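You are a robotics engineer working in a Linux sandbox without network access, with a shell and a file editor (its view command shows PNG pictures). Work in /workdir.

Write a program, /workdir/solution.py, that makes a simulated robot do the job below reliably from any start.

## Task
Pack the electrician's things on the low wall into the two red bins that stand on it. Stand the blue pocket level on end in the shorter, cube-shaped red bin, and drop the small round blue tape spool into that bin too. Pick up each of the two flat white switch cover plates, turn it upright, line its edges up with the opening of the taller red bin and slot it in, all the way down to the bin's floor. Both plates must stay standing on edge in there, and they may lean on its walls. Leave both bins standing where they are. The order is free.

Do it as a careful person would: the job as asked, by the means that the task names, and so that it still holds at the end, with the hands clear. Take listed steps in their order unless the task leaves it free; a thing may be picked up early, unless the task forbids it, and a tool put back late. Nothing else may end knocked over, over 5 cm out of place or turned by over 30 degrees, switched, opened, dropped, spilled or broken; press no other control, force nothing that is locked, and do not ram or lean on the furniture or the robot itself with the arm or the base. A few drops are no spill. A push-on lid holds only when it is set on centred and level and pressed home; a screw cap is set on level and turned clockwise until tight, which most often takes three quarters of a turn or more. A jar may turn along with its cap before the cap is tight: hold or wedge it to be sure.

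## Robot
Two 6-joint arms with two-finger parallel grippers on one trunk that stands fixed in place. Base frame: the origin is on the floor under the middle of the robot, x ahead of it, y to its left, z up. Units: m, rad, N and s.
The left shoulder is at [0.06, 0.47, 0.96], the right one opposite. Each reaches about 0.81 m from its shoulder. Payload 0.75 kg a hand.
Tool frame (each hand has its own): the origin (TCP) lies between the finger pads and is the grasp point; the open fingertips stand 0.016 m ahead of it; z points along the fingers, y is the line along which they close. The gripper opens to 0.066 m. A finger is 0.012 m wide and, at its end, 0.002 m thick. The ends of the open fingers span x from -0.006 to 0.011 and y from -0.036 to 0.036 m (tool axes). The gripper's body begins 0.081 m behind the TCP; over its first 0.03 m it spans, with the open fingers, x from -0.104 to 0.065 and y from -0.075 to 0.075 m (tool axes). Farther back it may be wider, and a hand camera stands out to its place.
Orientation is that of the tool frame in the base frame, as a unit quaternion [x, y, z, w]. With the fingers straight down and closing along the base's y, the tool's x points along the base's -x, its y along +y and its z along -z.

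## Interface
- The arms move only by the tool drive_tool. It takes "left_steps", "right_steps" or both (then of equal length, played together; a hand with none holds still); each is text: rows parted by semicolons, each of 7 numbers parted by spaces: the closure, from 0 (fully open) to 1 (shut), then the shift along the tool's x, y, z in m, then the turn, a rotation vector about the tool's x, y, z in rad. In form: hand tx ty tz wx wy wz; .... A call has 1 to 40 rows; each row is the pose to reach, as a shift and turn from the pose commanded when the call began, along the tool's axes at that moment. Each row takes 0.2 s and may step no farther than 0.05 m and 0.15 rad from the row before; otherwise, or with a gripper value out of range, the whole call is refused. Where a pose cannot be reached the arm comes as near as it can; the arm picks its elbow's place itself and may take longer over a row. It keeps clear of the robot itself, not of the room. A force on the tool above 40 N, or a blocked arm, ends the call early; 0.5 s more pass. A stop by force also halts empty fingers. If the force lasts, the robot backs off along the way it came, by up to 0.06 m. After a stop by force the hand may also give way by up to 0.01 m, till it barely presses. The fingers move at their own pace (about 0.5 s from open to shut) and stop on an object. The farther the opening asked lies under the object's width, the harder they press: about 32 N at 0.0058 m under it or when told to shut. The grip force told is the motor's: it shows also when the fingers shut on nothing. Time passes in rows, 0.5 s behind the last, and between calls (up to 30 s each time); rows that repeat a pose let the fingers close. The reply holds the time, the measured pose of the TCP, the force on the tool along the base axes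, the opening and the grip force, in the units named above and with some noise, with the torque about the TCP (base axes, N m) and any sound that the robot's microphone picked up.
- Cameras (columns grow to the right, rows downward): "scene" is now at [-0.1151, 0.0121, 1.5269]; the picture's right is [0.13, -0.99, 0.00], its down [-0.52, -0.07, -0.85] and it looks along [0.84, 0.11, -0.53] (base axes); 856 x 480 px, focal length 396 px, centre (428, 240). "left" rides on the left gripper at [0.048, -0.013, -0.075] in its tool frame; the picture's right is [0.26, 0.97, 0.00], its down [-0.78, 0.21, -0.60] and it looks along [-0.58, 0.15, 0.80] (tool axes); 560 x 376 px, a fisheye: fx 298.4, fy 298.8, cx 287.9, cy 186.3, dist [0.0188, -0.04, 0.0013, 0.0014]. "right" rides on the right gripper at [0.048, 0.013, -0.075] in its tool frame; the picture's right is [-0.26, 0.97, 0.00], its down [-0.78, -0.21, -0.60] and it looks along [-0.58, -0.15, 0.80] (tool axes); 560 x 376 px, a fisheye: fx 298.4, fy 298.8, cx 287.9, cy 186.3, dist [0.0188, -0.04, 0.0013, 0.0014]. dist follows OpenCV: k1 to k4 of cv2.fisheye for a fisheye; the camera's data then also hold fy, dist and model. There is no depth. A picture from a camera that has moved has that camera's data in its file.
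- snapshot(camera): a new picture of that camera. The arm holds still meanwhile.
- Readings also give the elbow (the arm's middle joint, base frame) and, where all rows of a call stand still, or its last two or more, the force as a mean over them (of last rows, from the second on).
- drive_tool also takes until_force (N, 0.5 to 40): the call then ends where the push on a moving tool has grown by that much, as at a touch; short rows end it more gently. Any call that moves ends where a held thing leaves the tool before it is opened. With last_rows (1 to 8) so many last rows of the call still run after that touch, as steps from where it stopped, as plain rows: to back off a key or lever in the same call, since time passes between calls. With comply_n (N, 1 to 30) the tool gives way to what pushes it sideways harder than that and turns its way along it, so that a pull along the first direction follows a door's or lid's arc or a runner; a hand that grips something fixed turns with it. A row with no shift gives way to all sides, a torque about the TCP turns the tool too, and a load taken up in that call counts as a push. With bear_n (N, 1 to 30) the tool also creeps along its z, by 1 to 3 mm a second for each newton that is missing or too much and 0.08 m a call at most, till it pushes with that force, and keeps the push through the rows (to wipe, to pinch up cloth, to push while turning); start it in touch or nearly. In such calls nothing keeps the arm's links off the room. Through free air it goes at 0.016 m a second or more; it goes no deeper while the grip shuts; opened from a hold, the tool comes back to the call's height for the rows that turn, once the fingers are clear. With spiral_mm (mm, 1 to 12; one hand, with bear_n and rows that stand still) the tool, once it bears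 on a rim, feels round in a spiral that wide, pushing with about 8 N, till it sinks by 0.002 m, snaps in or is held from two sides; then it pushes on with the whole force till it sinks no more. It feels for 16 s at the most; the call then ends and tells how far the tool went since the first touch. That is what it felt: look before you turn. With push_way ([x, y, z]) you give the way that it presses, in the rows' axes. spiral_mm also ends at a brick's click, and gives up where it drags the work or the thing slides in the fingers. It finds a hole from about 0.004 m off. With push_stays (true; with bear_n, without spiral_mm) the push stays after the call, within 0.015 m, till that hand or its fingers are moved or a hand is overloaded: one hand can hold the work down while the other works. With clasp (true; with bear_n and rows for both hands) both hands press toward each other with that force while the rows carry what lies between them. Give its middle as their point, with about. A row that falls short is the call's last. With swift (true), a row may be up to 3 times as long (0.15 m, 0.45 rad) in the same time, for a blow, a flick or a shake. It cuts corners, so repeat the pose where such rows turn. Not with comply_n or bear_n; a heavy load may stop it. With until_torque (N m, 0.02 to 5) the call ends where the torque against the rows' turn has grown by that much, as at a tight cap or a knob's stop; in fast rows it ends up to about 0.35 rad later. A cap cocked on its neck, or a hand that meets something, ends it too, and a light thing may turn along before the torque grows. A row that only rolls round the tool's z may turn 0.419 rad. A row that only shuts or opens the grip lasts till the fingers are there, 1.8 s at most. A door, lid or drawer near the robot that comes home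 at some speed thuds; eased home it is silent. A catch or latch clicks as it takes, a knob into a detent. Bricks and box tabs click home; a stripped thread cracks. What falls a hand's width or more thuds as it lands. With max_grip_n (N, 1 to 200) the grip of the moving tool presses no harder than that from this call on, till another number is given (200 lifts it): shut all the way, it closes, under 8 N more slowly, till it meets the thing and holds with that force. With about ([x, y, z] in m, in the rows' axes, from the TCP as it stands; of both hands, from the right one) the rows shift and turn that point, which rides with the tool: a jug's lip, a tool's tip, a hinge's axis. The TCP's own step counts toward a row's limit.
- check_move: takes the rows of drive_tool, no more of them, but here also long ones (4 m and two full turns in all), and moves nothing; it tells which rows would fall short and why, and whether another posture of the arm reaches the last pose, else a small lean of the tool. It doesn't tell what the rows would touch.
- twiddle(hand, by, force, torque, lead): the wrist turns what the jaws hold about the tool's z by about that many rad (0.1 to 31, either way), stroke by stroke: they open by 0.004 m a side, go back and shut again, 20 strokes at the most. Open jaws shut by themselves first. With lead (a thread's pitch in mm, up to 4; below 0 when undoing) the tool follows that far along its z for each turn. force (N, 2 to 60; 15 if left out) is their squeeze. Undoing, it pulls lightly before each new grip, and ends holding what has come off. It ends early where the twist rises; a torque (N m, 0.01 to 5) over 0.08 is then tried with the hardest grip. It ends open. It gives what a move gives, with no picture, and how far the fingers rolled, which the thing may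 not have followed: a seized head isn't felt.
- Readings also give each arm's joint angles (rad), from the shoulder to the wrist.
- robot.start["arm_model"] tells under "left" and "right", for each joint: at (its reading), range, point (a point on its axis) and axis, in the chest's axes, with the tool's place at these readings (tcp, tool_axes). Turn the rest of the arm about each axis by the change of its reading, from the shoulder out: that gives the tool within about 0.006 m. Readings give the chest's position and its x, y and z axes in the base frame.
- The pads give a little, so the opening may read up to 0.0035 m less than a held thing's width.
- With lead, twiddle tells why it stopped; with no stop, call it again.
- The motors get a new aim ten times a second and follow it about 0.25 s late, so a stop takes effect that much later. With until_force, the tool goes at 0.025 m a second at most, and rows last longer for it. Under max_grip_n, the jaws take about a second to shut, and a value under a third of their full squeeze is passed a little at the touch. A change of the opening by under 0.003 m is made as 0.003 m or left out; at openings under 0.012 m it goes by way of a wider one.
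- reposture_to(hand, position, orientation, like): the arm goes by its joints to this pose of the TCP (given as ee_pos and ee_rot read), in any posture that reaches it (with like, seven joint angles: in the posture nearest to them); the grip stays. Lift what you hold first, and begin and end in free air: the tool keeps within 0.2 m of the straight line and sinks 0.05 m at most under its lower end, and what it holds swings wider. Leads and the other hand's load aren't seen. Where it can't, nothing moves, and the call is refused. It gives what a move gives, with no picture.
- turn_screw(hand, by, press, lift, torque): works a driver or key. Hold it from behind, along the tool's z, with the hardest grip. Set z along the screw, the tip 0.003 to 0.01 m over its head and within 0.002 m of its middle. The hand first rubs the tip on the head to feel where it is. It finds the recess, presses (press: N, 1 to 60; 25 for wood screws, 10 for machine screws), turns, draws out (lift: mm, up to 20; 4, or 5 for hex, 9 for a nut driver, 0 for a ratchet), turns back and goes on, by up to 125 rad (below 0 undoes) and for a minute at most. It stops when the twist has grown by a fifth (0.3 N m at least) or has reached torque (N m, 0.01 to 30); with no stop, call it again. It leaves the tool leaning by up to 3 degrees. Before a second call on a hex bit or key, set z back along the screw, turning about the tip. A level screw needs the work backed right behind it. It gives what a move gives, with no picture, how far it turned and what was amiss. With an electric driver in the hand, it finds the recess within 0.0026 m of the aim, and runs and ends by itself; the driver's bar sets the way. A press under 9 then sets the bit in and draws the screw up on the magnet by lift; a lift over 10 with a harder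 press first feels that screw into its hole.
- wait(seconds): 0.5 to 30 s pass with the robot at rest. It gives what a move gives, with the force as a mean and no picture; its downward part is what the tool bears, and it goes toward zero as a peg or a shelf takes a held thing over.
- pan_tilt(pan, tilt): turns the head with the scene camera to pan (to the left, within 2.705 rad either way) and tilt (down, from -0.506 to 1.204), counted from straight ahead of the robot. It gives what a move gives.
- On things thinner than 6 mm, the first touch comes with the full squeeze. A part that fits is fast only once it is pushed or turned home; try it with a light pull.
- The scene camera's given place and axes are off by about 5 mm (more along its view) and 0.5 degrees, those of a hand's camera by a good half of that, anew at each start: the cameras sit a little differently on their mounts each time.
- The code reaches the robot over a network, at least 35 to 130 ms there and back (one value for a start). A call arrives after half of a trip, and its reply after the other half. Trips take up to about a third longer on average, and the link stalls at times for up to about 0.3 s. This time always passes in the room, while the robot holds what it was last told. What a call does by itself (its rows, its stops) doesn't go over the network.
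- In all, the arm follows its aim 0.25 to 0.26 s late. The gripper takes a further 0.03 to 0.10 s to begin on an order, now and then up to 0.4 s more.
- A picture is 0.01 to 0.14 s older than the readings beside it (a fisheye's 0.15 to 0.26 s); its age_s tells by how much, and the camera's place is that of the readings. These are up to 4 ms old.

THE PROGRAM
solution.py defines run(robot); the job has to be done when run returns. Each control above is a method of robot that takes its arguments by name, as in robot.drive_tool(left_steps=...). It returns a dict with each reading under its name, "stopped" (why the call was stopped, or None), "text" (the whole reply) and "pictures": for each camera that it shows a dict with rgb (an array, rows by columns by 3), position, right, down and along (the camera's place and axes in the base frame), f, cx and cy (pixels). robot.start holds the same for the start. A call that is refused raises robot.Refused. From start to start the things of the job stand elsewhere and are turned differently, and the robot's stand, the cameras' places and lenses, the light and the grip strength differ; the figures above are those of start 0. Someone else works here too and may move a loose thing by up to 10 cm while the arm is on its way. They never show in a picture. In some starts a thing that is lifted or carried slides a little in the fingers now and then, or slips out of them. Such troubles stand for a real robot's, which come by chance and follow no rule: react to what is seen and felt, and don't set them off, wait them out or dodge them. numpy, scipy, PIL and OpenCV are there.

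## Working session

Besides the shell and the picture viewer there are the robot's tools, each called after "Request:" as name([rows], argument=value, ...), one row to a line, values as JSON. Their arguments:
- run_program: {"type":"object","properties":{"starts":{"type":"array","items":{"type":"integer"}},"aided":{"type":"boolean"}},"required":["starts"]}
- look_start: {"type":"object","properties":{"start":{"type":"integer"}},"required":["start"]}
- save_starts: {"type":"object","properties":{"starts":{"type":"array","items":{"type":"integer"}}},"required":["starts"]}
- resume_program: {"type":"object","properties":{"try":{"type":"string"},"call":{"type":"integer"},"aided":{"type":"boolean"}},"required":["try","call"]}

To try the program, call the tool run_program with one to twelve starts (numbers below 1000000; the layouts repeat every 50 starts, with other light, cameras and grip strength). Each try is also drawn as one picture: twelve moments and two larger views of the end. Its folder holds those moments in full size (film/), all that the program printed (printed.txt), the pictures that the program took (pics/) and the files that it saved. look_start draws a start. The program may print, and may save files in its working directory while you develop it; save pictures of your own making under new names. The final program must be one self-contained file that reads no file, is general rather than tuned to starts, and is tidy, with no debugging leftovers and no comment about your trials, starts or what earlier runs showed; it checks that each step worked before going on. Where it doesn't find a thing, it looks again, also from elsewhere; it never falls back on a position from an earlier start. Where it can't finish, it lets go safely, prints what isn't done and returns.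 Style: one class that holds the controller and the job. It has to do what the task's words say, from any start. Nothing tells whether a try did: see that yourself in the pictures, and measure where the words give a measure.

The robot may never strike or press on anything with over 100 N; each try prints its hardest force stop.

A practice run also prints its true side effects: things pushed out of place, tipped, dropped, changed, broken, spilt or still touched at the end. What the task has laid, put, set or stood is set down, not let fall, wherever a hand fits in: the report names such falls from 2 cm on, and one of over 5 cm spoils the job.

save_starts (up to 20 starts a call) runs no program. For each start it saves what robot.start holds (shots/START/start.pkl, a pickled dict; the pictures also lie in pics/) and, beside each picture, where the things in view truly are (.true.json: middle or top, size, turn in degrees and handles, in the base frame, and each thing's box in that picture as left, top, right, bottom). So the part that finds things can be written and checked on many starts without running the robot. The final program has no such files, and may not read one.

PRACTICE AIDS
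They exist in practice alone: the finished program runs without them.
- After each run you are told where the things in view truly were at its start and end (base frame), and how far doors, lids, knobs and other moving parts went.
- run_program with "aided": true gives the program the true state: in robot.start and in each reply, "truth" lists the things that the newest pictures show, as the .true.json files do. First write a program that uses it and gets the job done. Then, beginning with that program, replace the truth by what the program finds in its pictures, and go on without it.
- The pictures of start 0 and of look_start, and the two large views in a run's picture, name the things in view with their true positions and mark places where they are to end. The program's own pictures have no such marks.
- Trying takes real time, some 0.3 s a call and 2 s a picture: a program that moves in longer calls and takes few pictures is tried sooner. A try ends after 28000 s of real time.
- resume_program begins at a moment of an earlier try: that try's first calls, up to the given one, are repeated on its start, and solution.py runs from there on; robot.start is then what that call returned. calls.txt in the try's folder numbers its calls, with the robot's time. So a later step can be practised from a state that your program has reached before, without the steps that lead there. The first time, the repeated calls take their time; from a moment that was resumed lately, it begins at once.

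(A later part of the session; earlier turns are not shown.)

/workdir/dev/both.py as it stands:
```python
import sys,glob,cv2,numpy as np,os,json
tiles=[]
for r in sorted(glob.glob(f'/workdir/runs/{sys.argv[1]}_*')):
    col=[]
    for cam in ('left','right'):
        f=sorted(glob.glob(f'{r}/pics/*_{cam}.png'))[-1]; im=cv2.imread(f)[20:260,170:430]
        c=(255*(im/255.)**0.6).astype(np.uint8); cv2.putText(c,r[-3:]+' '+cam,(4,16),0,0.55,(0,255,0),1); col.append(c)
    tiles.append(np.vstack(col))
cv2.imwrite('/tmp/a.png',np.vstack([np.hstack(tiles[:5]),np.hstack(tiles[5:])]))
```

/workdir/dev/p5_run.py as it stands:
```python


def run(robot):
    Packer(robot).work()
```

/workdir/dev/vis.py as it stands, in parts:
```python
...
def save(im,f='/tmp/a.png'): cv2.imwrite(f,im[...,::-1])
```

View /tmp/a.png

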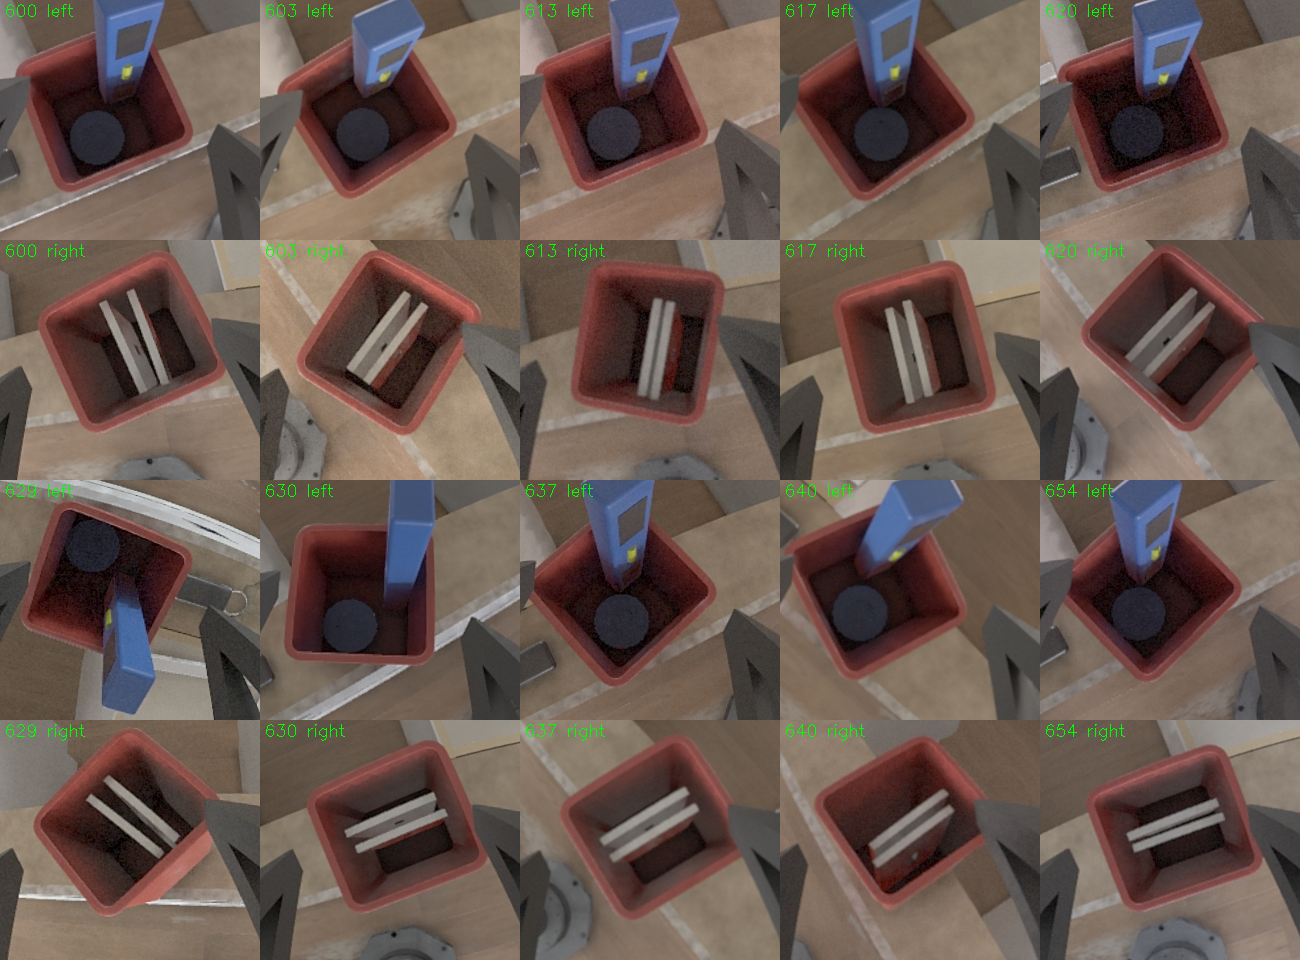

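Request:
run_program(starts=[602,608,614,619,625,628,633,642,646,651])

```text
start 602: the program ran to its end; ended at 495 s after 388 calls; force stops 0; side effects: none; picture: runs/075_start602/film.png
truly, at the start (base frame, m): pocket level middle [0.589, 0.236, 0.883], turned -106.0 degrees; thread tape spool middle [0.569, 0.048, 0.878], turned 176.0 degrees; switch cover plate middle [0.55, -0.33, 0.875], turned -90.0 degrees; switch cover plate middle [0.56, -0.447, 0.875], turned -90.0 degrees; tall parts bin middle [0.561, -0.18, 0.939], turned -26.0 degrees; parts bin middle [0.57, 0.42, 0.919], turned -90.0 degrees
truly, at the end (base frame, m): pocket level middle [0.597, 0.397, 0.961], turned -41.0 degrees; parts bin top [0.571, 0.42, 0.876], turned -90.0 degrees; thread tape spool middle [0.565, 0.427, 0.882], turned -132.0 degrees; switch cover plate middle [0.557, -0.181, 0.933], turned 90.0 degrees; tall parts bin top [0.561, -0.18, 0.876], turned -26.0 degrees; switch cover plate middle [0.566, -0.166, 0.933], turned 70.0 degrees; bottle cap middle [0.575, -0.691, 1.162], turned -90.0 degrees; steel water bottle middle [0.575, -0.691, 0.997], turned -90.0 degrees; sealed wire nut pack middle [0.564, -0.576, 0.906], turned -100.0 degrees; shed door key middle [0.531, 0.619, 0.873], turned to -0.0 degrees (shut -22.0, open 22.0); key bunch middle [0.57, 0.557, 0.879], turned -90.0 degrees; parts bin middle [0.571, 0.42, 0.919], turned -90.0 degrees; side door key middle [0.57, 0.639, 0.873], turned to 0.0 degrees (shut -22.0, open 22.0)
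truly, parts that move: shed door key turns from -22 (shut) to 22 (open) degrees: -0 at the start, -0 to -0 on the way, -0 at the end; side door key turns from -22 (shut) to 22 (open) degrees: 0 at the start, 0 to 0 on the way, 0 at the end; front door key turns from -22 (shut) to 22 (open) degrees: 0 at the start, 0 to 0 on the way, 0 at the end

start 608: the program ran to its end; ended at 404 s after 323 calls; force stops 0; side effects: none; picture: runs/075_start608/film.png
truly, at the start (base frame, m): pocket level middle [0.575, 0.28, 0.883], turned 72.0 degrees; thread tape spool middle [0.599, 0.097, 0.878], turned -99.0 degrees; switch cover plate middle [0.568, -0.215, 0.875], turned 48.0 degrees; switch cover plate middle [0.56, -0.397, 0.875], turned -90.0 degrees; bottle cap middle [0.575, -0.64, 1.162], turned -90.0 degrees; steel water bottle middle [0.575, -0.64, 0.997], turned -90.0 degrees; sealed wire nut pack middle [0.564, -0.526, 0.906], turned -100.0 degrees; tall parts bin middle [0.561, -0.069, 0.939], turned -19.0 degrees; parts bin middle [0.558, 0.443, 0.919], turned -87.0 degrees
truly, at the end (base frame, m): pocket level middle [0.586, 0.422, 0.961], turned 136.0 degrees; parts bin top [0.559, 0.443, 0.876], turned -87.0 degrees; thread tape spool middle [0.548, 0.452, 0.882], turned -96.0 degrees; switch cover plate middle [0.559, -0.068, 0.933], turned 110.0 degrees; tall parts bin top [0.561, -0.068, 0.876], turned -19.0 degrees; switch cover plate middle [0.573, -0.071, 0.933], turned -23.0 degrees; bottle cap middle [0.575, -0.64, 1.162], turned -90.0 degrees; steel water bottle middle [0.575, -0.64, 0.997], turned -90.0 degrees; parts bin middle [0.559, 0.443, 0.919], turned -87.0 degrees; sealed wire nut pack middle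 [0.564, -0.526, 0.906], turned -100.0 degrees; shed door key middle [0.531, 0.669, 0.873], turned to -0.0 degrees (shut -22.0, open 22.0); key bunch middle [0.57, 0.607, 0.879], turned -90.0 degrees; side door key middle [0.57, 0.689, 0.873], turned to 0.0 degrees (shut -22.0, open 22.0)
truly, parts that move: shed door key turns from -22 (shut) to 22 (open) degrees: -0 at the start, -0 to -0 on the way, -0 at the end; side door key turns from -22 (shut) to 22 (open) degrees: 0 at the start, 0 to 0 on the way, 0 at the end; front door key turns from -22 (shut) to 22 (open) degrees: 0 at the start, 0 to 0 on the way, 0 at the end
Setback: the first plate isn't where it was

start 614: the program ran to its end; ended at 390 s after 312 calls; force stops 0; side effects: none; picture: runs/075_start614/film.png
truly, at the start (base frame, m): pocket level middle [0.59, 0.243, 0.883], turned -108.0 degrees; thread tape spool middle [0.567, 0.096, 0.878], turned 119.0 degrees; switch cover plate middle [0.563, -0.204, 0.875], turned -134.0 degrees; switch cover plate middle [0.56, -0.447, 0.875], turned -90.0 degrees; tall parts bin middle [0.569, -0.055, 0.939], turned 121.0 degrees
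truly, at the end (base frame, m): pocket level middle [0.596, 0.468, 0.961], turned -130.0 degrees; parts bin top [0.574, 0.444, 0.876], turned -93.0 degrees; thread tape spool middle [0.56, 0.439, 0.882], turned -166.0 degrees; switch cover plate middle [0.571, -0.058, 0.933], turned 95.0 degrees; switch cover plate middle [0.564, -0.045, 0.933], turned 132.0 degrees; bottle cap middle [0.575, -0.691, 1.162], turned -90.0 degrees; steel water bottle middle [0.575, -0.691, 0.997], turned -90.0 degrees; sealed wire nut pack middle [0.564, -0.576, 0.906], turned -100.0 degrees; shed door key middle [0.531, 0.619, 0.873], turned to -0.0 degrees (shut -22.0, open 22.0); parts bin middle [0.574, 0.444, 0.919], turned -93.0 degrees; key bunch middle [0.57, 0.557, 0.879], turned -90.0 degrees; side door key middle [0.57, 0.639, 0.873], turned to 0.0 degrees (shut -22.0, open 22.0)
truly, parts that move: shed door key turns from -22 (shut) to 22 (open) degrees: -0 at the start, -0 to -0 on the way, -0 at the end; side door key turns from -22 (shut) to 22 (open) degrees: 0 at the start, 0 to 0 on the way, 0 at the end; front door key turns from -22 (shut) to 22 (open) degrees: 0 at the start, 0 to 0 on the way, 0 at the end

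start 619: the program ran to its end; ended at 462 s after 374 calls; force stops 0; side effects: none; picture: runs/075_start619/film.png
truly, at the start (base frame, m): pocket level middle [0.529, 0.223, 0.883], turned 87.0 degrees; thread tape spool middle [0.535, -0.034, 0.878], turned -168.0 degrees; switch cover plate middle [0.55, -0.33, 0.875], turned -90.0 degrees; switch cover plate middle [0.56, -0.447, 0.875], turned -90.0 degrees; tall parts bin middle [0.559, -0.169, 0.939], turned 156.0 degrees
truly, at the end (base frame, m): pocket level middle [0.581, 0.378, 0.961], turned 132.0 degrees; parts bin top [0.552, 0.399, 0.876], turned 5.0 degrees; thread tape spool middle [0.536, 0.412, 0.882], turned -157.0 degrees; switch cover plate middle [0.557, -0.171, 0.933], turned -42.0 degrees; tall parts bin top [0.559, -0.169, 0.876], turned 156.0 degrees; switch cover plate middle [0.565, -0.153, 0.933], turned -117.0 degrees; bottle cap middle [0.575, -0.69, 1.162], turned -90.0 degrees; steel water bottle middle [0.575, -0.69, 0.997], turned -90.0 degrees; sealed wire nut pack middle [0.564, -0.576, 0.906], turned -100.0 degrees; shed door key middle [0.531, 0.619, 0.873], turned to -0.0 degrees (shut -22.0, open 22.0); parts bin middle [0.552, 0.399, 0.919], turned 5.0 degrees; key bunch middle [0.57, 0.557, 0.879], turned -90.0 degrees; side door key middle [0.57, 0.639, 0.873], turned to 0.0 degrees (shut -22.0, open 22.0)
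truly, parts that move: shed door key turns from -22 (shut) to 22 (open) degrees: -0 at the start, -0 to -0 on the way, -0 at the end; side door key turns from -22 (shut) to 22 (open) degrees: 0 at the start, 0 to 0 on the way, 0 at the end; front door key turns from -22 (shut) to 22 (open) degrees: 0 at the start, 0 to 0 on the way, 0 at the end

start 625: the program ran to its end; ended at 424 s after 342 calls; force stops 0; side effects: none; picture: runs/075_start625/film.png
truly, at the start (base frame, m): pocket level middle [0.56, 0.247, 0.883], turned -82.0 degrees; thread tape spool middle [0.539, 0.116, 0.878], turned -95.0 degrees; switch cover plate middle [0.55, -0.33, 0.875], turned -90.0 degrees; tall parts bin top [0.573, -0.192, 0.876], turned -145.0 degrees; switch cover plate middle [0.56, -0.447, 0.875], turned -90.0 degrees; tall parts bin middle [0.573, -0.192, 0.939], turned -145.0 degrees
truly, at the end (base frame, m): pocket level middle [0.593, 0.399, 0.961], turned 39.0 degrees; parts bin top [0.562, 0.411, 0.876], turned -72.0 degrees; thread tape spool middle [0.551, 0.417, 0.882], turned -81.0 degrees; switch cover plate middle [0.577, -0.187, 0.933], turned 76.0 degrees; tall parts bin top [0.573, -0.188, 0.876], turned -148.0 degrees; bottle cap middle [0.575, -0.69, 1.162], turned -90.0 degrees; steel water bottle middle [0.575, -0.69, 0.997], turned -90.0 degrees; sealed wire nut pack middle [0.564, -0.576, 0.906], turned -100.0 degrees; shed door key middle [0.531, 0.619, 0.873], turned to -0.0 degrees (shut -22.0, open 22.0); parts bin middle [0.562, 0.411, 0.919], turned -72.0 degrees; key bunch middle [0.57, 0.557, 0.879], turned -90.0 degrees; side door key middle [0.57, 0.639, 0.873], turned to 0.0 degrees (shut -22.0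, open 22.0)
truly, parts that move: shed door key turns from -22 (shut) to 22 (open) degrees: -0 at the start, -0 to -0 on the way, -0 at the end; side door key turns from -22 (shut) to 22 (open) degrees: 0 at the start, 0 to 0 on the way, 0 at the end; front door key turns from -22 (shut) to 22 (open) degrees: 0 at the start, 0 to 0 on the way, 0 at the end

start 628: the program ran to its end; ended at 308 s after 251 calls; force stops 0; side effects: none; picture: runs/075_start628/film.png
truly, at the start (base frame, m): pocket level middle [0.568, 0.386, 0.883], turned -141.0 degrees; thread tape spool middle [0.583, 0.144, 0.878], turned 174.0 degrees; switch cover plate middle [0.578, -0.133, 0.875], turned -156.0 degrees; switch cover plate middle [0.571, -0.344, 0.875], turned 172.0 degrees; bottle cap middle [0.575, -0.59, 1.162], turned -90.0 degrees; steel water bottle middle [0.575, -0.59, 0.997], turned -90.0 degrees; sealed wire nut pack middle [0.564, -0.476, 0.906], turned -100.0 degrees; tall parts bin middle [0.586, 0.027, 0.939], turned -80.0 degrees
truly, at the end (base frame, m): pocket level middle [0.614, 0.552, 0.961], turned 30.0 degrees; parts bin top [0.585, 0.53, 0.876], turned 177.0 degrees; thread tape spool middle [0.575, 0.522, 0.882], turned -115.0 degrees; switch cover plate middle [0.588, 0.025, 0.933], turned 89.0 degrees; switch cover plate middle [0.585, 0.04, 0.933], turned -76.0 degrees; bottle cap middle [0.575, -0.59, 1.162], turned -90.0 degrees; steel water bottle middle [0.575, -0.59, 0.997], turned -90.0 degrees; sealed wire nut pack middle [0.564, -0.476, 0.906], turned -100.0 degrees; parts bin middle [0.585, 0.53, 0.919], turned 177.0 degrees; shed door key middle [0.531, 0.719, 0.873], turned to -0.0 degrees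 (shut -22.0, open 22.0); key bunch middle [0.57, 0.657, 0.879], turned -90.0 degrees; brad box middle [0.575, -0.782, 0.939], turned -62.0 degrees; pin nail box middle [0.585, -0.7, 0.881], turned 10.0 degrees
truly, parts that move: shed door key turns from -22 (shut) to 22 (open) degrees: -0 at the start, -0 to -0 on the way, -0 at the end; front door key turns from -22 (shut) to 22 (open) degrees: 0 at the start, 0 to 0 on the way, 0 at the end; side door key turns from -22 (shut) to 22 (open) degrees: 0 at the start, 0 to 0 on the way, 0 at the end

start 633: the program ran to its end; ended at 461 s after 374 calls; force stops 0; side effects: torpedo on the floor; picture: runs/075_start633/film.png
truly, at the start (base frame, m): pocket level middle [0.577, 0.207, 0.883], turned 102.0 degrees; thread tape spool middle [0.548, 0.032, 0.878], turned 159.0 degrees; switch cover plate middle [0.561, -0.27, 0.875], turned 168.0 degrees; switch cover plate middle [0.56, -0.447, 0.875], turned -90.0 degrees; tall parts bin middle [0.567, -0.103, 0.939], turned -124.0 degrees
truly, at the end (base frame, m): pocket level middle [0.059, 0.471, 0.011], turned 36.0 degrees; parts bin top [0.558, 0.443, 0.876], turned -24.0 degrees; thread tape spool middle [0.575, 0.447, 0.882], turned -147.0 degrees; switch cover plate middle [0.564, -0.104, 0.933], turned -107.0 degrees; tall parts bin top [0.567, -0.103, 0.876], turned -124.0 degrees; switch cover plate middle [0.576, -0.116, 0.933], turned 141.0 degrees; bottle cap middle [0.575, -0.69, 1.162], turned -90.0 degrees; steel water bottle middle [0.575, -0.69, 0.997], turned -90.0 degrees; parts bin middle [0.558, 0.443, 0.919], turned -24.0 degrees; shed door key middle [0.531, 0.619, 0.873], turned to -0.0 degrees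 (shut -22.0, open 22.0); sealed wire nut pack middle [0.564, -0.576, 0.906], turned -100.0 degrees; key bunch middle [0.57, 0.557, 0.879], turned -90.0 degrees; side door key middle [0.57, 0.639, 0.873], turned to 0.0 degrees (shut -22.0, open 22.0)
truly, parts that move: shed door key turns from -22 (shut) to 22 (open) degrees: -0 at the start, -0 to -0 on the way, -0 at the end; side door key turns from -22 (shut) to 22 (open) degrees: 0 at the start, 0 to 0 on the way, 0 at the end; front door key turns from -22 (shut) to 22 (open) degrees: 0 at the start, 0 to 0 on the way, 0 at the end
Setback: the left arm was stopped: stopped (left hand): the held thing left the tool; the commanded pose is now the measured one
Setback: the level isn't found
Setback: the level isn't found
Setback: the level isn't found
Setback: the level isn't found
Setback: the level isn't found
Setback: the level isn't found
Setback: the level isn't found
Setback: the level isn't found
Setback: the level isn't found
Not done: the level isn't packed.

start 642: the program ran to its end; ended at 417 s after 351 calls; force stops 0; side effects: none; picture: runs/075_start642/film.png
truly, at the start (base frame, m): pocket level middle [0.571, 0.286, 0.883], turned -57.0 degrees; thread tape spool middle [0.54, 0.003, 0.878], turned 154.0 degrees; switch cover plate middle [0.55, -0.28, 0.875], turned -90.0 degrees; switch cover plate middle [0.56, -0.397, 0.875], turned -90.0 degrees; tall parts bin middle [0.566, -0.119, 0.939], turned -119.0 degrees; shed door key middle [0.531, 0.669, 0.873], turned to -0.0 degrees (shut -22.0, open 22.0); side door key middle [0.57, 0.689, 0.873], turned to 0.0 degrees (shut -22.0, open 22.0); key bunch middle [0.57, 0.607, 0.879], turned -90.0 degrees
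truly, at the end (base frame, m): pocket level middle [0.606, 0.438, 0.961], turned 125.0 degrees; parts bin top [0.579, 0.458, 0.876], turned -175.0 degrees; thread tape spool middle [0.569, 0.466, 0.882], turned 165.0 degrees; switch cover plate middle [0.565, -0.115, 0.933], turned 150.0 degrees; tall parts bin top [0.566, -0.119, 0.876], turned -119.0 degrees; switch cover plate middle [0.572, -0.122, 0.933], turned 150.0 degrees; bottle cap middle [0.575, -0.64, 1.162], turned -90.0 degrees; steel water bottle middle [0.575, -0.64, 0.997], turned -90.0 degrees; sealed wire nut pack middle [0.564, -0.526, 0.906], turned -100.0 degrees; shed door key middle [0.531, 0.669, 0.873], turned to -0.0 degrees (shut -22.0, open 22.0); parts bin middle [0.579, 0.458, 0.919], turned -175.0 degrees; key bunch middle [0.57, 0.607, 0.879], turned -90.0 degrees; side door key middle [0.57, 0.689, 0.873], turned to 0.0 degrees (shut -22.0, open 22.0)
truly, parts that move: shed door key turns from -22 (shut) to 22 (open) degrees: -0 at the start, -0 to -0 on the way, -0 at the end; side door key turns from -22 (shut) to 22 (open) degrees: 0 at the start, 0 to 0 on the way, 0 at the end; front door key turns from -22 (shut) to 22 (open) degrees: 0 at the start, 0 to 0 on the way, 0 at the end
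Setback: the first plate isn't where it was

start 646: the program ran to its end; ended at 402 s after 336 calls; force stops 0; side effects: none; picture: runs/075_start646/film.png
truly, at the start (base frame, m): pocket level middle [0.571, 0.221, 0.883], turned -125.0 degrees; thread tape spool middle [0.572, 0.023, 0.878], turned 22.0 degrees; switch cover plate middle [0.59, -0.269, 0.875], turned 96.0 degrees; switch cover plate middle [0.56, -0.447, 0.875], turned -90.0 degrees; tall parts bin middle [0.585, -0.144, 0.939], turned 10.0 degrees; parts bin middle [0.57, 0.42, 0.919], turned -90.0 degrees
truly, at the end (base frame, m): pocket level middle [0.598, 0.397, 0.961], turned -39.0 degrees; parts bin top [0.57, 0.42, 0.876], turned -90.0 degrees; thread tape spool middle [0.56, 0.43, 0.882], turned 26.0 degrees; switch cover plate middle [0.583, -0.147, 0.933], turned -106.0 degrees; tall parts bin top [0.585, -0.144, 0.876], turned 10.0 degrees; switch cover plate middle [0.586, -0.155, 0.933], turned 94.0 degrees; bottle cap middle [0.575, -0.69, 1.162], turned -90.0 degrees; steel water bottle middle [0.575, -0.69, 0.997], turned -90.0 degrees; sealed wire nut pack middle [0.564, -0.576, 0.906], turned -100.0 degrees; shed door key middle [0.531, 0.619, 0.873], turned to -0.0 degrees (shut -22.0, open 22.0); parts bin middle [0.57, 0.42, 0.919], turned -90.0 degrees; key bunch middle [0.57, 0.557, 0.879], turned -90.0 degrees; side door key middle [0.57, 0.639, 0.873], turned to 0.0 degrees (shut -22.0, open 22.0)
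truly, parts that move: shed door key turns from -22 (shut) to 22 (open) degrees: -0 at the start, -0 to -0 on the way, -0 at the end; side door key turns from -22 (shut) to 22 (open) degrees: 0 at the start, 0 to 0 on the way, 0 at the end; front door key turns from -22 (shut) to 22 (open) degrees: 0 at the start, 0 to 0 on the way, 0 at the end

start 651: the program ran to its end; ended at 418 s after 331 calls; force stops 0; side effects: none; picture: runs/075_start651/film.png
truly, at the start (base frame, m): pocket level middle [0.556, 0.208, 0.883], turned -121.0 degrees; thread tape spool middle [0.59, -0.067, 0.878], turned 108.0 degrees; switch cover plate middle [0.557, -0.317, 0.875], turned -178.0 degrees; switch cover plate middle [0.56, -0.447, 0.875], turned -90.0 degrees; tall parts bin middle [0.573, -0.187, 0.939], turned 114.0 degrees
truly, at the end (base frame, m): pocket level middle [0.585, 0.386, 0.961], turned -42.0 degrees; parts bin top [0.555, 0.406, 0.876], turned 11.0 degrees; thread tape spool middle [0.537, 0.416, 0.882], turned 112.0 degrees; switch cover plate middle [0.575, -0.188, 0.933], turned 100.0 degrees; tall parts bin top [0.575, -0.186, 0.876], turned 113.0 degrees; switch cover plate middle [0.57, -0.174, 0.933], turned 111.0 degrees; bottle cap middle [0.575, -0.691, 1.162], turned -90.0 degrees; steel water bottle middle [0.575, -0.691, 0.997], turned -90.0 degrees; sealed wire nut pack middle [0.564, -0.576, 0.906], turned -100.0 degrees; shed door key middle [0.531, 0.619, 0.873], turned to -0.0 degrees (shut -22.0, open 22.0); parts bin middle [0.555, 0.406, 0.919], turned 11.0 degrees; key bunch middle [0.57, 0.557, 0.879], turned -90.0 degrees; side door key middle [0.57, 0.639, 0.873], turned to 0.0 degrees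 (shut -22.0, open 22.0)
truly, parts that move: shed door key turns from -22 (shut) to 22 (open) degrees: -0 at the start, -0 to -0 on the way, -0 at the end; side door key turns from -22 (shut) to 22 (open) degrees: 0 at the start, 0 to 0 on the way, 0 at the end; front door key turns from -22 (shut) to 22 (open) degrees: 0 at the start, 0 to 0 on the way, 0 at the end
```

```bash
cd /workdir; cd dev; python3 both.py 075; ls ../runs | tail -12; ls ../runs/075_start633 ../runs/075_start633/film; cat ../runs/075_start633/printed.txt | tail -30
```

```text
074_start640
074_start654
075_start602
075_start608
075_start614
075_start619
075_start625
075_start628
075_start633
075_start642
075_start646
075_start651
../runs/075_start633:
calls.txt
film
film.png
pics
printed.txt
solution.py

../runs/075_start633/film:
00_0s.png
01_30s.png
02_69s.png
03_101s.png
04_132s.png
05_192s.png
06_222s.png
07_323s.png
08_349s.png
09_392s.png
10_410s.png
11_461s.png
Setback: the left arm was stopped: stopped (left hand): the held thing left the tool; the commanded pose is now the measured one
Setback: the level isn't found
Setback: the level isn't found
Setback: the level isn't found
Setback: the level isn't found
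Setback: the level isn't found
Setback: the level isn't found
Setback: the level isn't found
Setback: the level isn't found
Setback: the level isn't found
Not done: the level isn't packed.
```

View /tmp/a.png

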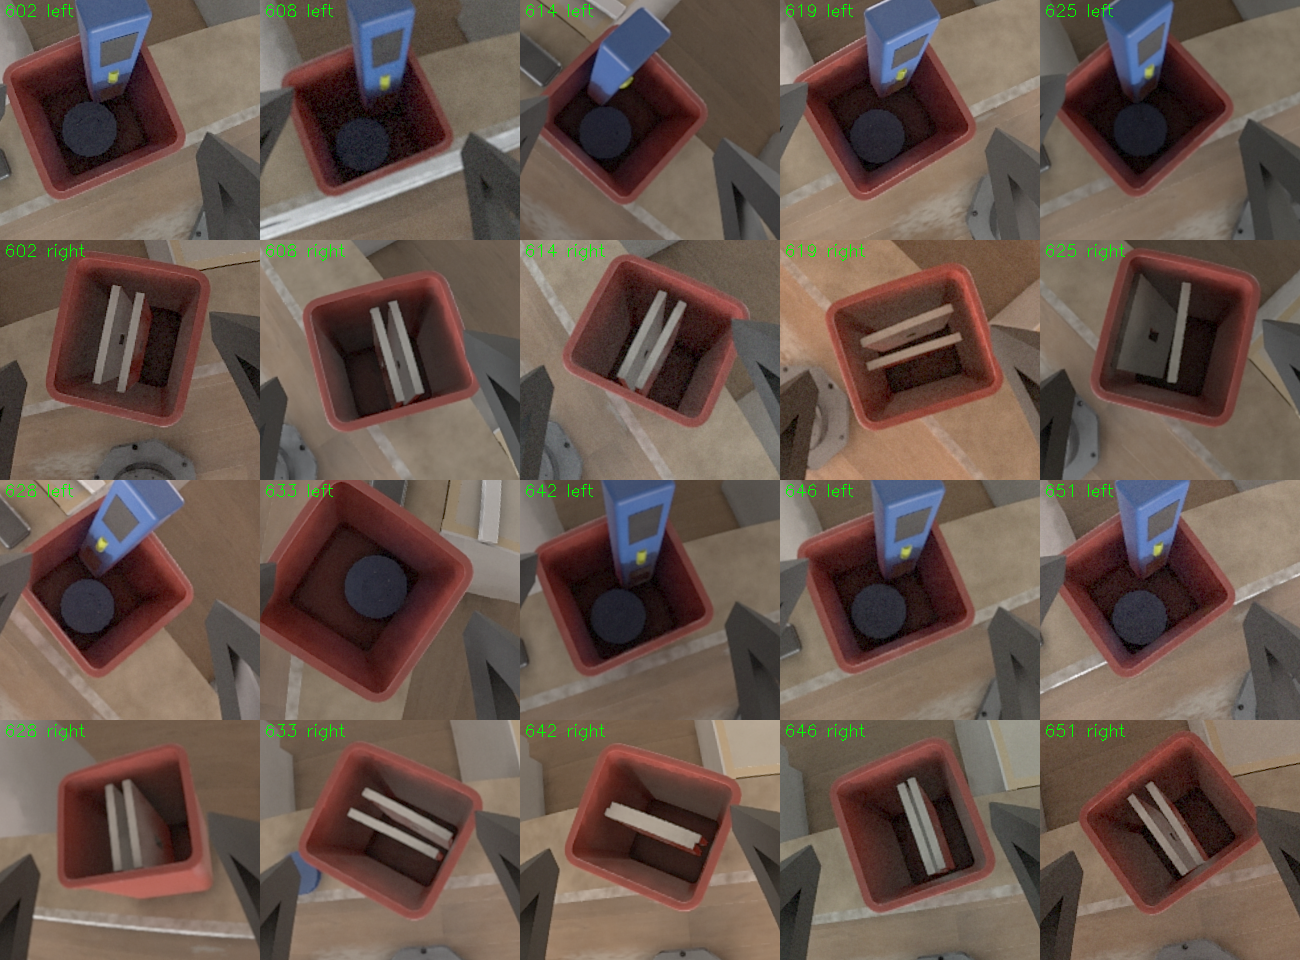

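```bash
cd /workdir; ls runs/075_start625/pics | tail -8; ls runs/075_start642/pics | tail -8; cat runs/075_start633/calls.txt | head -70 | cut -c1-220
```

```text
359_scene.json
359_scene.png
363_right.json
363_right.png
367_right.json
367_right.png
377_right.json
377_right.png
365_scene.json
365_scene.png
369_right.json
369_right.png
373_right.json
373_right.png
386_right.json
386_right.png
1 1.6 s reposture_to
2 3.2 s reposture_to
3 4.4 s wait
4 4.5 s snapshot
5 6.2 s reposture_to
6 7.9 s reposture_to
7 9.0 s wait
8 9.2 s snapshot
9 10.5 s pan_tilt
10 11.6 s wait
11 11.7 s snapshot
12 15.1 s drive_tool
13 16.7 s reposture_to
14 17.8 s wait
15 18.0 s snapshot
16 20.4 s reposture_to
17 21.6 s wait
18 21.7 s snapshot
19 24.0 s reposture_to
20 25.9 s reposture_to
21 26.9 s reposture_to
22 28.1 s wait
23 28.2 s snapshot
24 30.2 s drive_tool
25 31.3 s wait
26 31.5 s snapshot
27 33.5 s drive_tool
28 34.6 s wait
29 34.7 s snapshot
30 36.7 s drive_tool
31 38.6 s drive_tool
32 39.7 s wait
33 39.9 s snapshot
34 42.5 s drive_tool
35 44.8 s reposture_to
36 46.4 s wait
37 48.1 s drive_tool
38 49.9 s reposture_to
39 51.0 s pan_tilt
40 52.2 s wait
41 52.3 s snapshot
42 54.6 s pan_tilt
43 55.7 s wait
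44 55.9 s snapshot
45 58.0 s pan_tilt
46 59.1 s wait
47 59.3 s snapshot
48 61.1 s pan_tilt
49 62.3 s wait
50 62.4 s snapshot
51 64.2 s pan_tilt
52 65.8 s reposture_to
53 66.9 s wait
54 67.1 s snapshot
55 68.8 s reposture_to
56 69.9 s wait
57 70.0 s snapshot
58 72.1 s reposture_to
59 73.3 s wait
60 73.4 s snapshot
61 74.8 s reposture_to
62 76.4 s reposture_to
63 78.0 s reposture_to
64 79.6 s reposture_to
65 80.8 s wait
66 80.9 s snapshot
67 83.2 s reposture_to
68 85.0 s reposture_to
69 86.1 s wait
70 86.3 s snapshot
```

View /workdir/runs/075_start633/film.png

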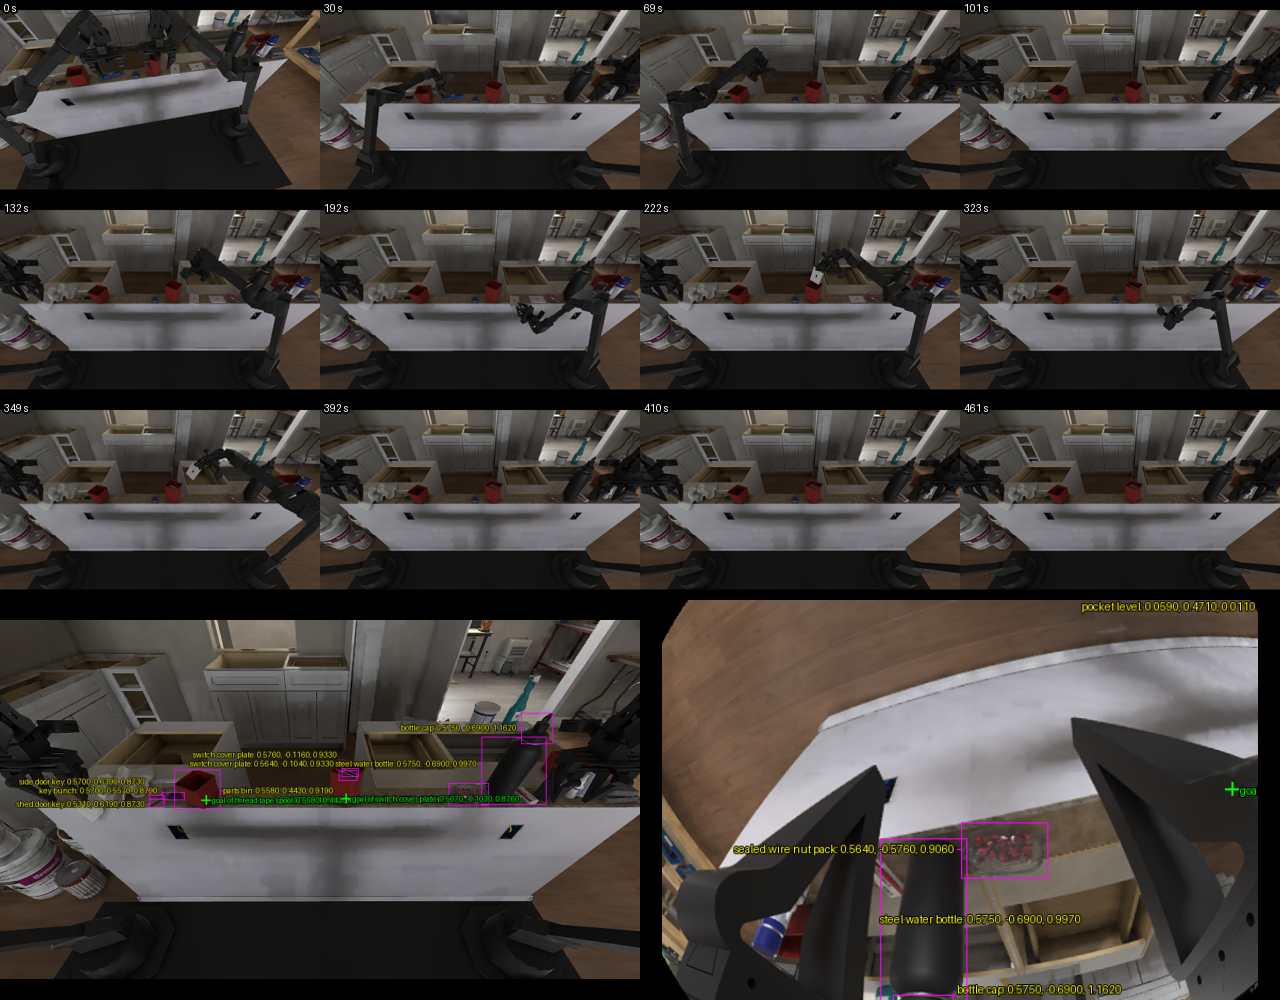

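```bash
cd /workdir; python3 -c "
from PIL import Image
ims=[Image.open(p).convert('RGB') for p in ['runs/075_start625/pics/377_right.png','runs/075_start642/pics/386_right.png','runs/075_start633/pics/029_left.png','runs/075_start633/pics/033_left.png']]
W=Image.new('RGB',(1680,1128))
for i,im in enumerate(ims): W.paste(im.resize((840,564),Image.LANCZOS),((i%2)*840,(i//2)*564))
W.save('/tmp/b.png')
"; wc -l solution.py dev/p*.py; grep -n "def " dev/p4_exec.py dev/p3_job.py dev/p2_ctrl.py dev/p5_run.py
```

```text
  2093 solution.py
   421 dev/p1_base.py
   663 dev/p2_ctrl.py
   379 dev/p3_job.py
   626 dev/p4_exec.py
   339 dev/p4_old.py
     4 dev/p5_run.py
  4525 total
dev/p4_exec.py:4:    def park(self, hand):
dev/p4_exec.py:8:    def loose(self):
dev/p4_exec.py:11:    def survey(self):
dev/p4_exec.py:44:    def search(self, hand, missing):
dev/p4_exec.py:57:    def carry_contents(self, vessel):
dev/p4_exec.py:66:    def stow(self, thing, inside):
dev/p4_exec.py:71:    def bin_for(self, thing):
dev/p4_exec.py:74:    def play(self, thing):
dev/p4_exec.py:80:    def reconsider(self, view, thing, seen):
dev/p4_exec.py:103:    def follow_swing(self, view):
dev/p4_exec.py:113:    def confirm(self, camera, *things, trusting=False):
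dev/p4_exec.py:116:    def bear_out(self, view, things, trusting=False):
dev/p4_exec.py:141:    def gripping(self, hand):
dev/p4_exec.py:144:    def peer(self, hand, vessel):
dev/p4_exec.py:157:    def calibrate(self, hand, *things):
dev/p4_exec.py:173:    def take_turn(self, hand):
dev/p4_exec.py:179:    def arrive(self, hand, make_plan, *things, second_look=False):
dev/p4_exec.py:200:    def back_out(self, hand):
dev/p4_exec.py:210:    def pick(self, hand, thing, make_plan):
dev/p4_exec.py:232:    def close_on(self, hand, thing, gap):
dev/p4_exec.py:254:    def seated(self, thing, pose):
dev/p4_exec.py:262:    def lower(self, hand, target, path, looks=(), feel=0.0):
dev/p4_exec.py:291:    def release(self, hand, gap):
dev/p4_exec.py:299:    def put_in(self, hand, plan, looks, feel=0.0):
dev/p4_exec.py:308:    def lay_down(self, hand, *places, **options):
dev/p4_exec.py:320:    def put_back(self, hand):
dev/p4_exec.py:328:    def pack_level(self):
dev/p4_exec.py:348:    def find_side(self, hand):
dev/p4_exec.py:361:    def find_standing(self, view):
dev/p4_exec.py:378:    def relay_spool(self):
dev/p4_exec.py:388:    def pack_spool(self):
dev/p4_exec.py:413:    def stroke(self, hand, plate, hold, press):
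dev/p4_exec.py:438:    def fetch_plate(self, hand, plate):
dev/p4_exec.py:451:    def turn_upright(self, hand, plate):
dev/p4_exec.py:478:    def pack_plate(self, plate):
dev/p4_exec.py:495:    def find_slotted(self, inside, plate):
dev/p4_exec.py:507:        def detail(picture):
dev/p4_exec.py:511:        def drawn(poses):
dev/p4_exec.py:523:        def resting(foot, side, skew, layer):
dev/p4_exec.py:530:        def novel(details):
dev/p4_exec.py:550:    def prepare(self):
dev/p4_exec.py:556:    def recover(self):
dev/p4_exec.py:575:    def persist(self, step, tries):
dev/p4_exec.py:588:    def pack(self, thing):
dev/p4_exec.py:602:    def empty_hands(self):
dev/p4_exec.py:607:    def clear_hands(self):
dev/p4_exec.py:612:    def work(self):
dev/p3_job.py:4:    def passage(self, hand, poses, gap, obstacles, needed, **notes):
dev/p3_job.py:12:    def viewpoint(self, hand, target, slant, distance, swerve=0):
dev/p3_job.py:17:        def rate(choice, _):
dev/p3_job.py:34:    def toward(self, hand, pose):
dev/p3_job.py:38:    def stand_off(self, hand, pose, shift):
dev/p3_job.py:47:    def plan_standing(self, hand, grip):
dev/p3_job.py:55:        def rate(choice, needed):
dev/p3_job.py:67:    def plan_level(self, hand):
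dev/p3_job.py:73:        def rate(choice, needed):
dev/p3_job.py:90:    def plan_hoist(self, hand):
dev/p3_job.py:103:        def rate(choice, _):
dev/p3_job.py:116:    def plan_spool(self, hand, lying, least=0.003):
dev/p3_job.py:122:        def rate(choice, needed):
dev/p3_job.py:136:    def plan_laying(self, hand, insets, alongs, for_other=False):
dev/p3_job.py:145:        def rate(choice, needed):
dev/p3_job.py:164:    def plan_carry(self, hand):
dev/p3_job.py:170:        def rate(choice, _):
dev/p3_job.py:183:    def plan_drop(self, hand):
dev/p3_job.py:191:        def rate(choice, needed):
dev/p3_job.py:208:    def plate_holds():
dev/p3_job.py:222:    def slotted(self, turn, aside, height=0.0, lean=0.0):
dev/p3_job.py:227:    def plan_slotting(self, hand, plate, holds):
dev/p3_job.py:242:        def on_the_way(turn, aside, drop, tip, height):
dev/p3_job.py:252:        def plate_room(pose):
dev/p3_job.py:258:        def way_in(hold, stand, drop, tip, needed):
dev/p3_job.py:268:        def rate(choice, needed):
dev/p3_job.py:287:    def beside_bin(self, hand, slotting, headings):
dev/p3_job.py:292:        def rate(choice, _):
dev/p3_job.py:307:    def plan_pickup(self, hand, plate, lying, hold, needed=0.004):
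dev/p3_job.py:318:    def plan_stroke(self, hand, plate, start, finish, needed=0.002):
dev/p3_job.py:323:        def rate(choice, needed):
dev/p3_job.py:338:    def plan_sliding(self, hand, plate, hold):
dev/p3_job.py:345:        def pickup(inset, shift, heading):
dev/p3_job.py:350:        def stroke(a, b):
dev/p3_job.py:353:        def rate(choice, needed):
dev/p2_ctrl.py:8:    def __init__(self, robot):
dev/p2_ctrl.py:29:    def read_arm(self, hand):
dev/p2_ctrl.py:42:    def read_joints(self, hand):
dev/p2_ctrl.py:49:    def links(self, hand, q):
dev/p2_ctrl.py:57:    def tool_at(self, hand, q, state=None):
dev/p2_ctrl.py:61:    def tool(self, hand):
dev/p2_ctrl.py:64:    def postures(self, hand, pose):
dev/p2_ctrl.py:86:    def posture(self, hand, pose, near):
dev/p2_ctrl.py:89:    def trace(self, hand, poses, start):
dev/p2_ctrl.py:99:    def entry(self, hand, poses):
dev/p2_ctrl.py:107:    def leeway(self, hand, q):
dev/p2_ctrl.py:111:    def strain(self, hand, q):
dev/p2_ctrl.py:118:    def place(self, thing):
dev/p2_ctrl.py:121:    def held(self, hand):
dev/p2_ctrl.py:124:    def obstacles(self, *but, wall=True):
dev/p2_ctrl.py:132:    def fence_off(self):
dev/p2_ctrl.py:145:    def lag(self, hand, q, ways):
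dev/p2_ctrl.py:156:    def aim_for(self, hand, q):
dev/p2_ctrl.py:163:    def order(self, control, **arguments):
dev/p2_ctrl.py:170:    def drive(self, hand, aims, **options):
dev/p2_ctrl.py:184:    def lose_aim(self, hand):
dev/p2_ctrl.py:190:    def false_stop(self, hand, why):
dev/p2_ctrl.py:194:    def glide(self, hand, postures):
dev/p2_ctrl.py:207:    def follow(self, hand, poses, speed=0.08):
dev/p2_ctrl.py:216:    def settle(self, hand, tolerance=0.002):
dev/p2_ctrl.py:230:    def set_gap(self, hand, gap, **options):
dev/p2_ctrl.py:235:    def swing(self, hand, q, stride=0.9):
dev/p2_ctrl.py:270:    def hops(self, hand, start, goal, point):
dev/p2_ctrl.py:274:        def spot(q):
dev/p2_ctrl.py:277:        def bent(q, target):
dev/p2_ctrl.py:294:    def route(self, hand, start, goal):
dev/p2_ctrl.py:304:        def room_at(q):
dev/p2_ctrl.py:307:        def rooms_at(q):
dev/p2_ctrl.py:312:        def detours(q):
dev/p2_ctrl.py:319:        def stretch(a, b):
dev/p2_ctrl.py:324:        def rate(vias, _):
dev/p2_ctrl.py:342:    def travel(self, hand, q):
dev/p2_ctrl.py:346:    def parking(self, hand):
dev/p2_ctrl.py:352:    def put(self, thing, pose, spread, holder=None):
dev/p2_ctrl.py:358:    def blur(self, slot, spread):
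dev/p2_ctrl.py:361:    def doubt(self, thing, shift, turn):
dev/p2_ctrl.py:365:    def distrust(self, hand):
dev/p2_ctrl.py:376:    def corrected(thing, state):
dev/p2_ctrl.py:382:    def poses_in(self, view, state):
dev/p2_ctrl.py:390:    def take(self, camera):
dev/p2_ctrl.py:419:    def balance(self, view, camera):
dev/p2_ctrl.py:435:    def outline(self, view, camera, thing, pose, others):
dev/p2_ctrl.py:464:    def fit(self, view, only=None):
dev/p2_ctrl.py:519:    def absorb(self, view):
dev/p2_ctrl.py:536:    def sight_fingers(self, hand):
dev/p2_ctrl.py:547:        def pixels_at(error, shift=0.0):
dev/p2_ctrl.py:565:    def look(self, camera):
dev/p2_ctrl.py:568:    def try_pose(self, view, thing, pose, spread):
dev/p2_ctrl.py:577:    def choose(self, view, thing, poses, spread):
dev/p2_ctrl.py:585:    def find_wall(self, view):
dev/p2_ctrl.py:595:    def sightings(self, view, model):
dev/p2_ctrl.py:625:    def offers(self, view, thing, spread):
dev/p2_ctrl.py:640:    def taken(self, thing, pose):
dev/p2_ctrl.py:649:    def find(self, view, wanted):
dev/p5_run.py:3:def run(robot):Traceback (most recent call last):
  File "<string>", line 3, in <module>
    ims=[Image.open(p).convert('RGB') for p in ['runs/075_start625/pics/377_right.png','runs/075_start642/pics/386_right.png','runs/075_start633/pics/029_left.png','runs/075_start633/pics/033_left.png']]
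         ~~~~~~~~~~^^^
    fp = builtins.open(filename, "rb")
FileNotFoundError: [Errno 2] No such file or directory: 'runs/075_start633/pics/029_left.png'
```

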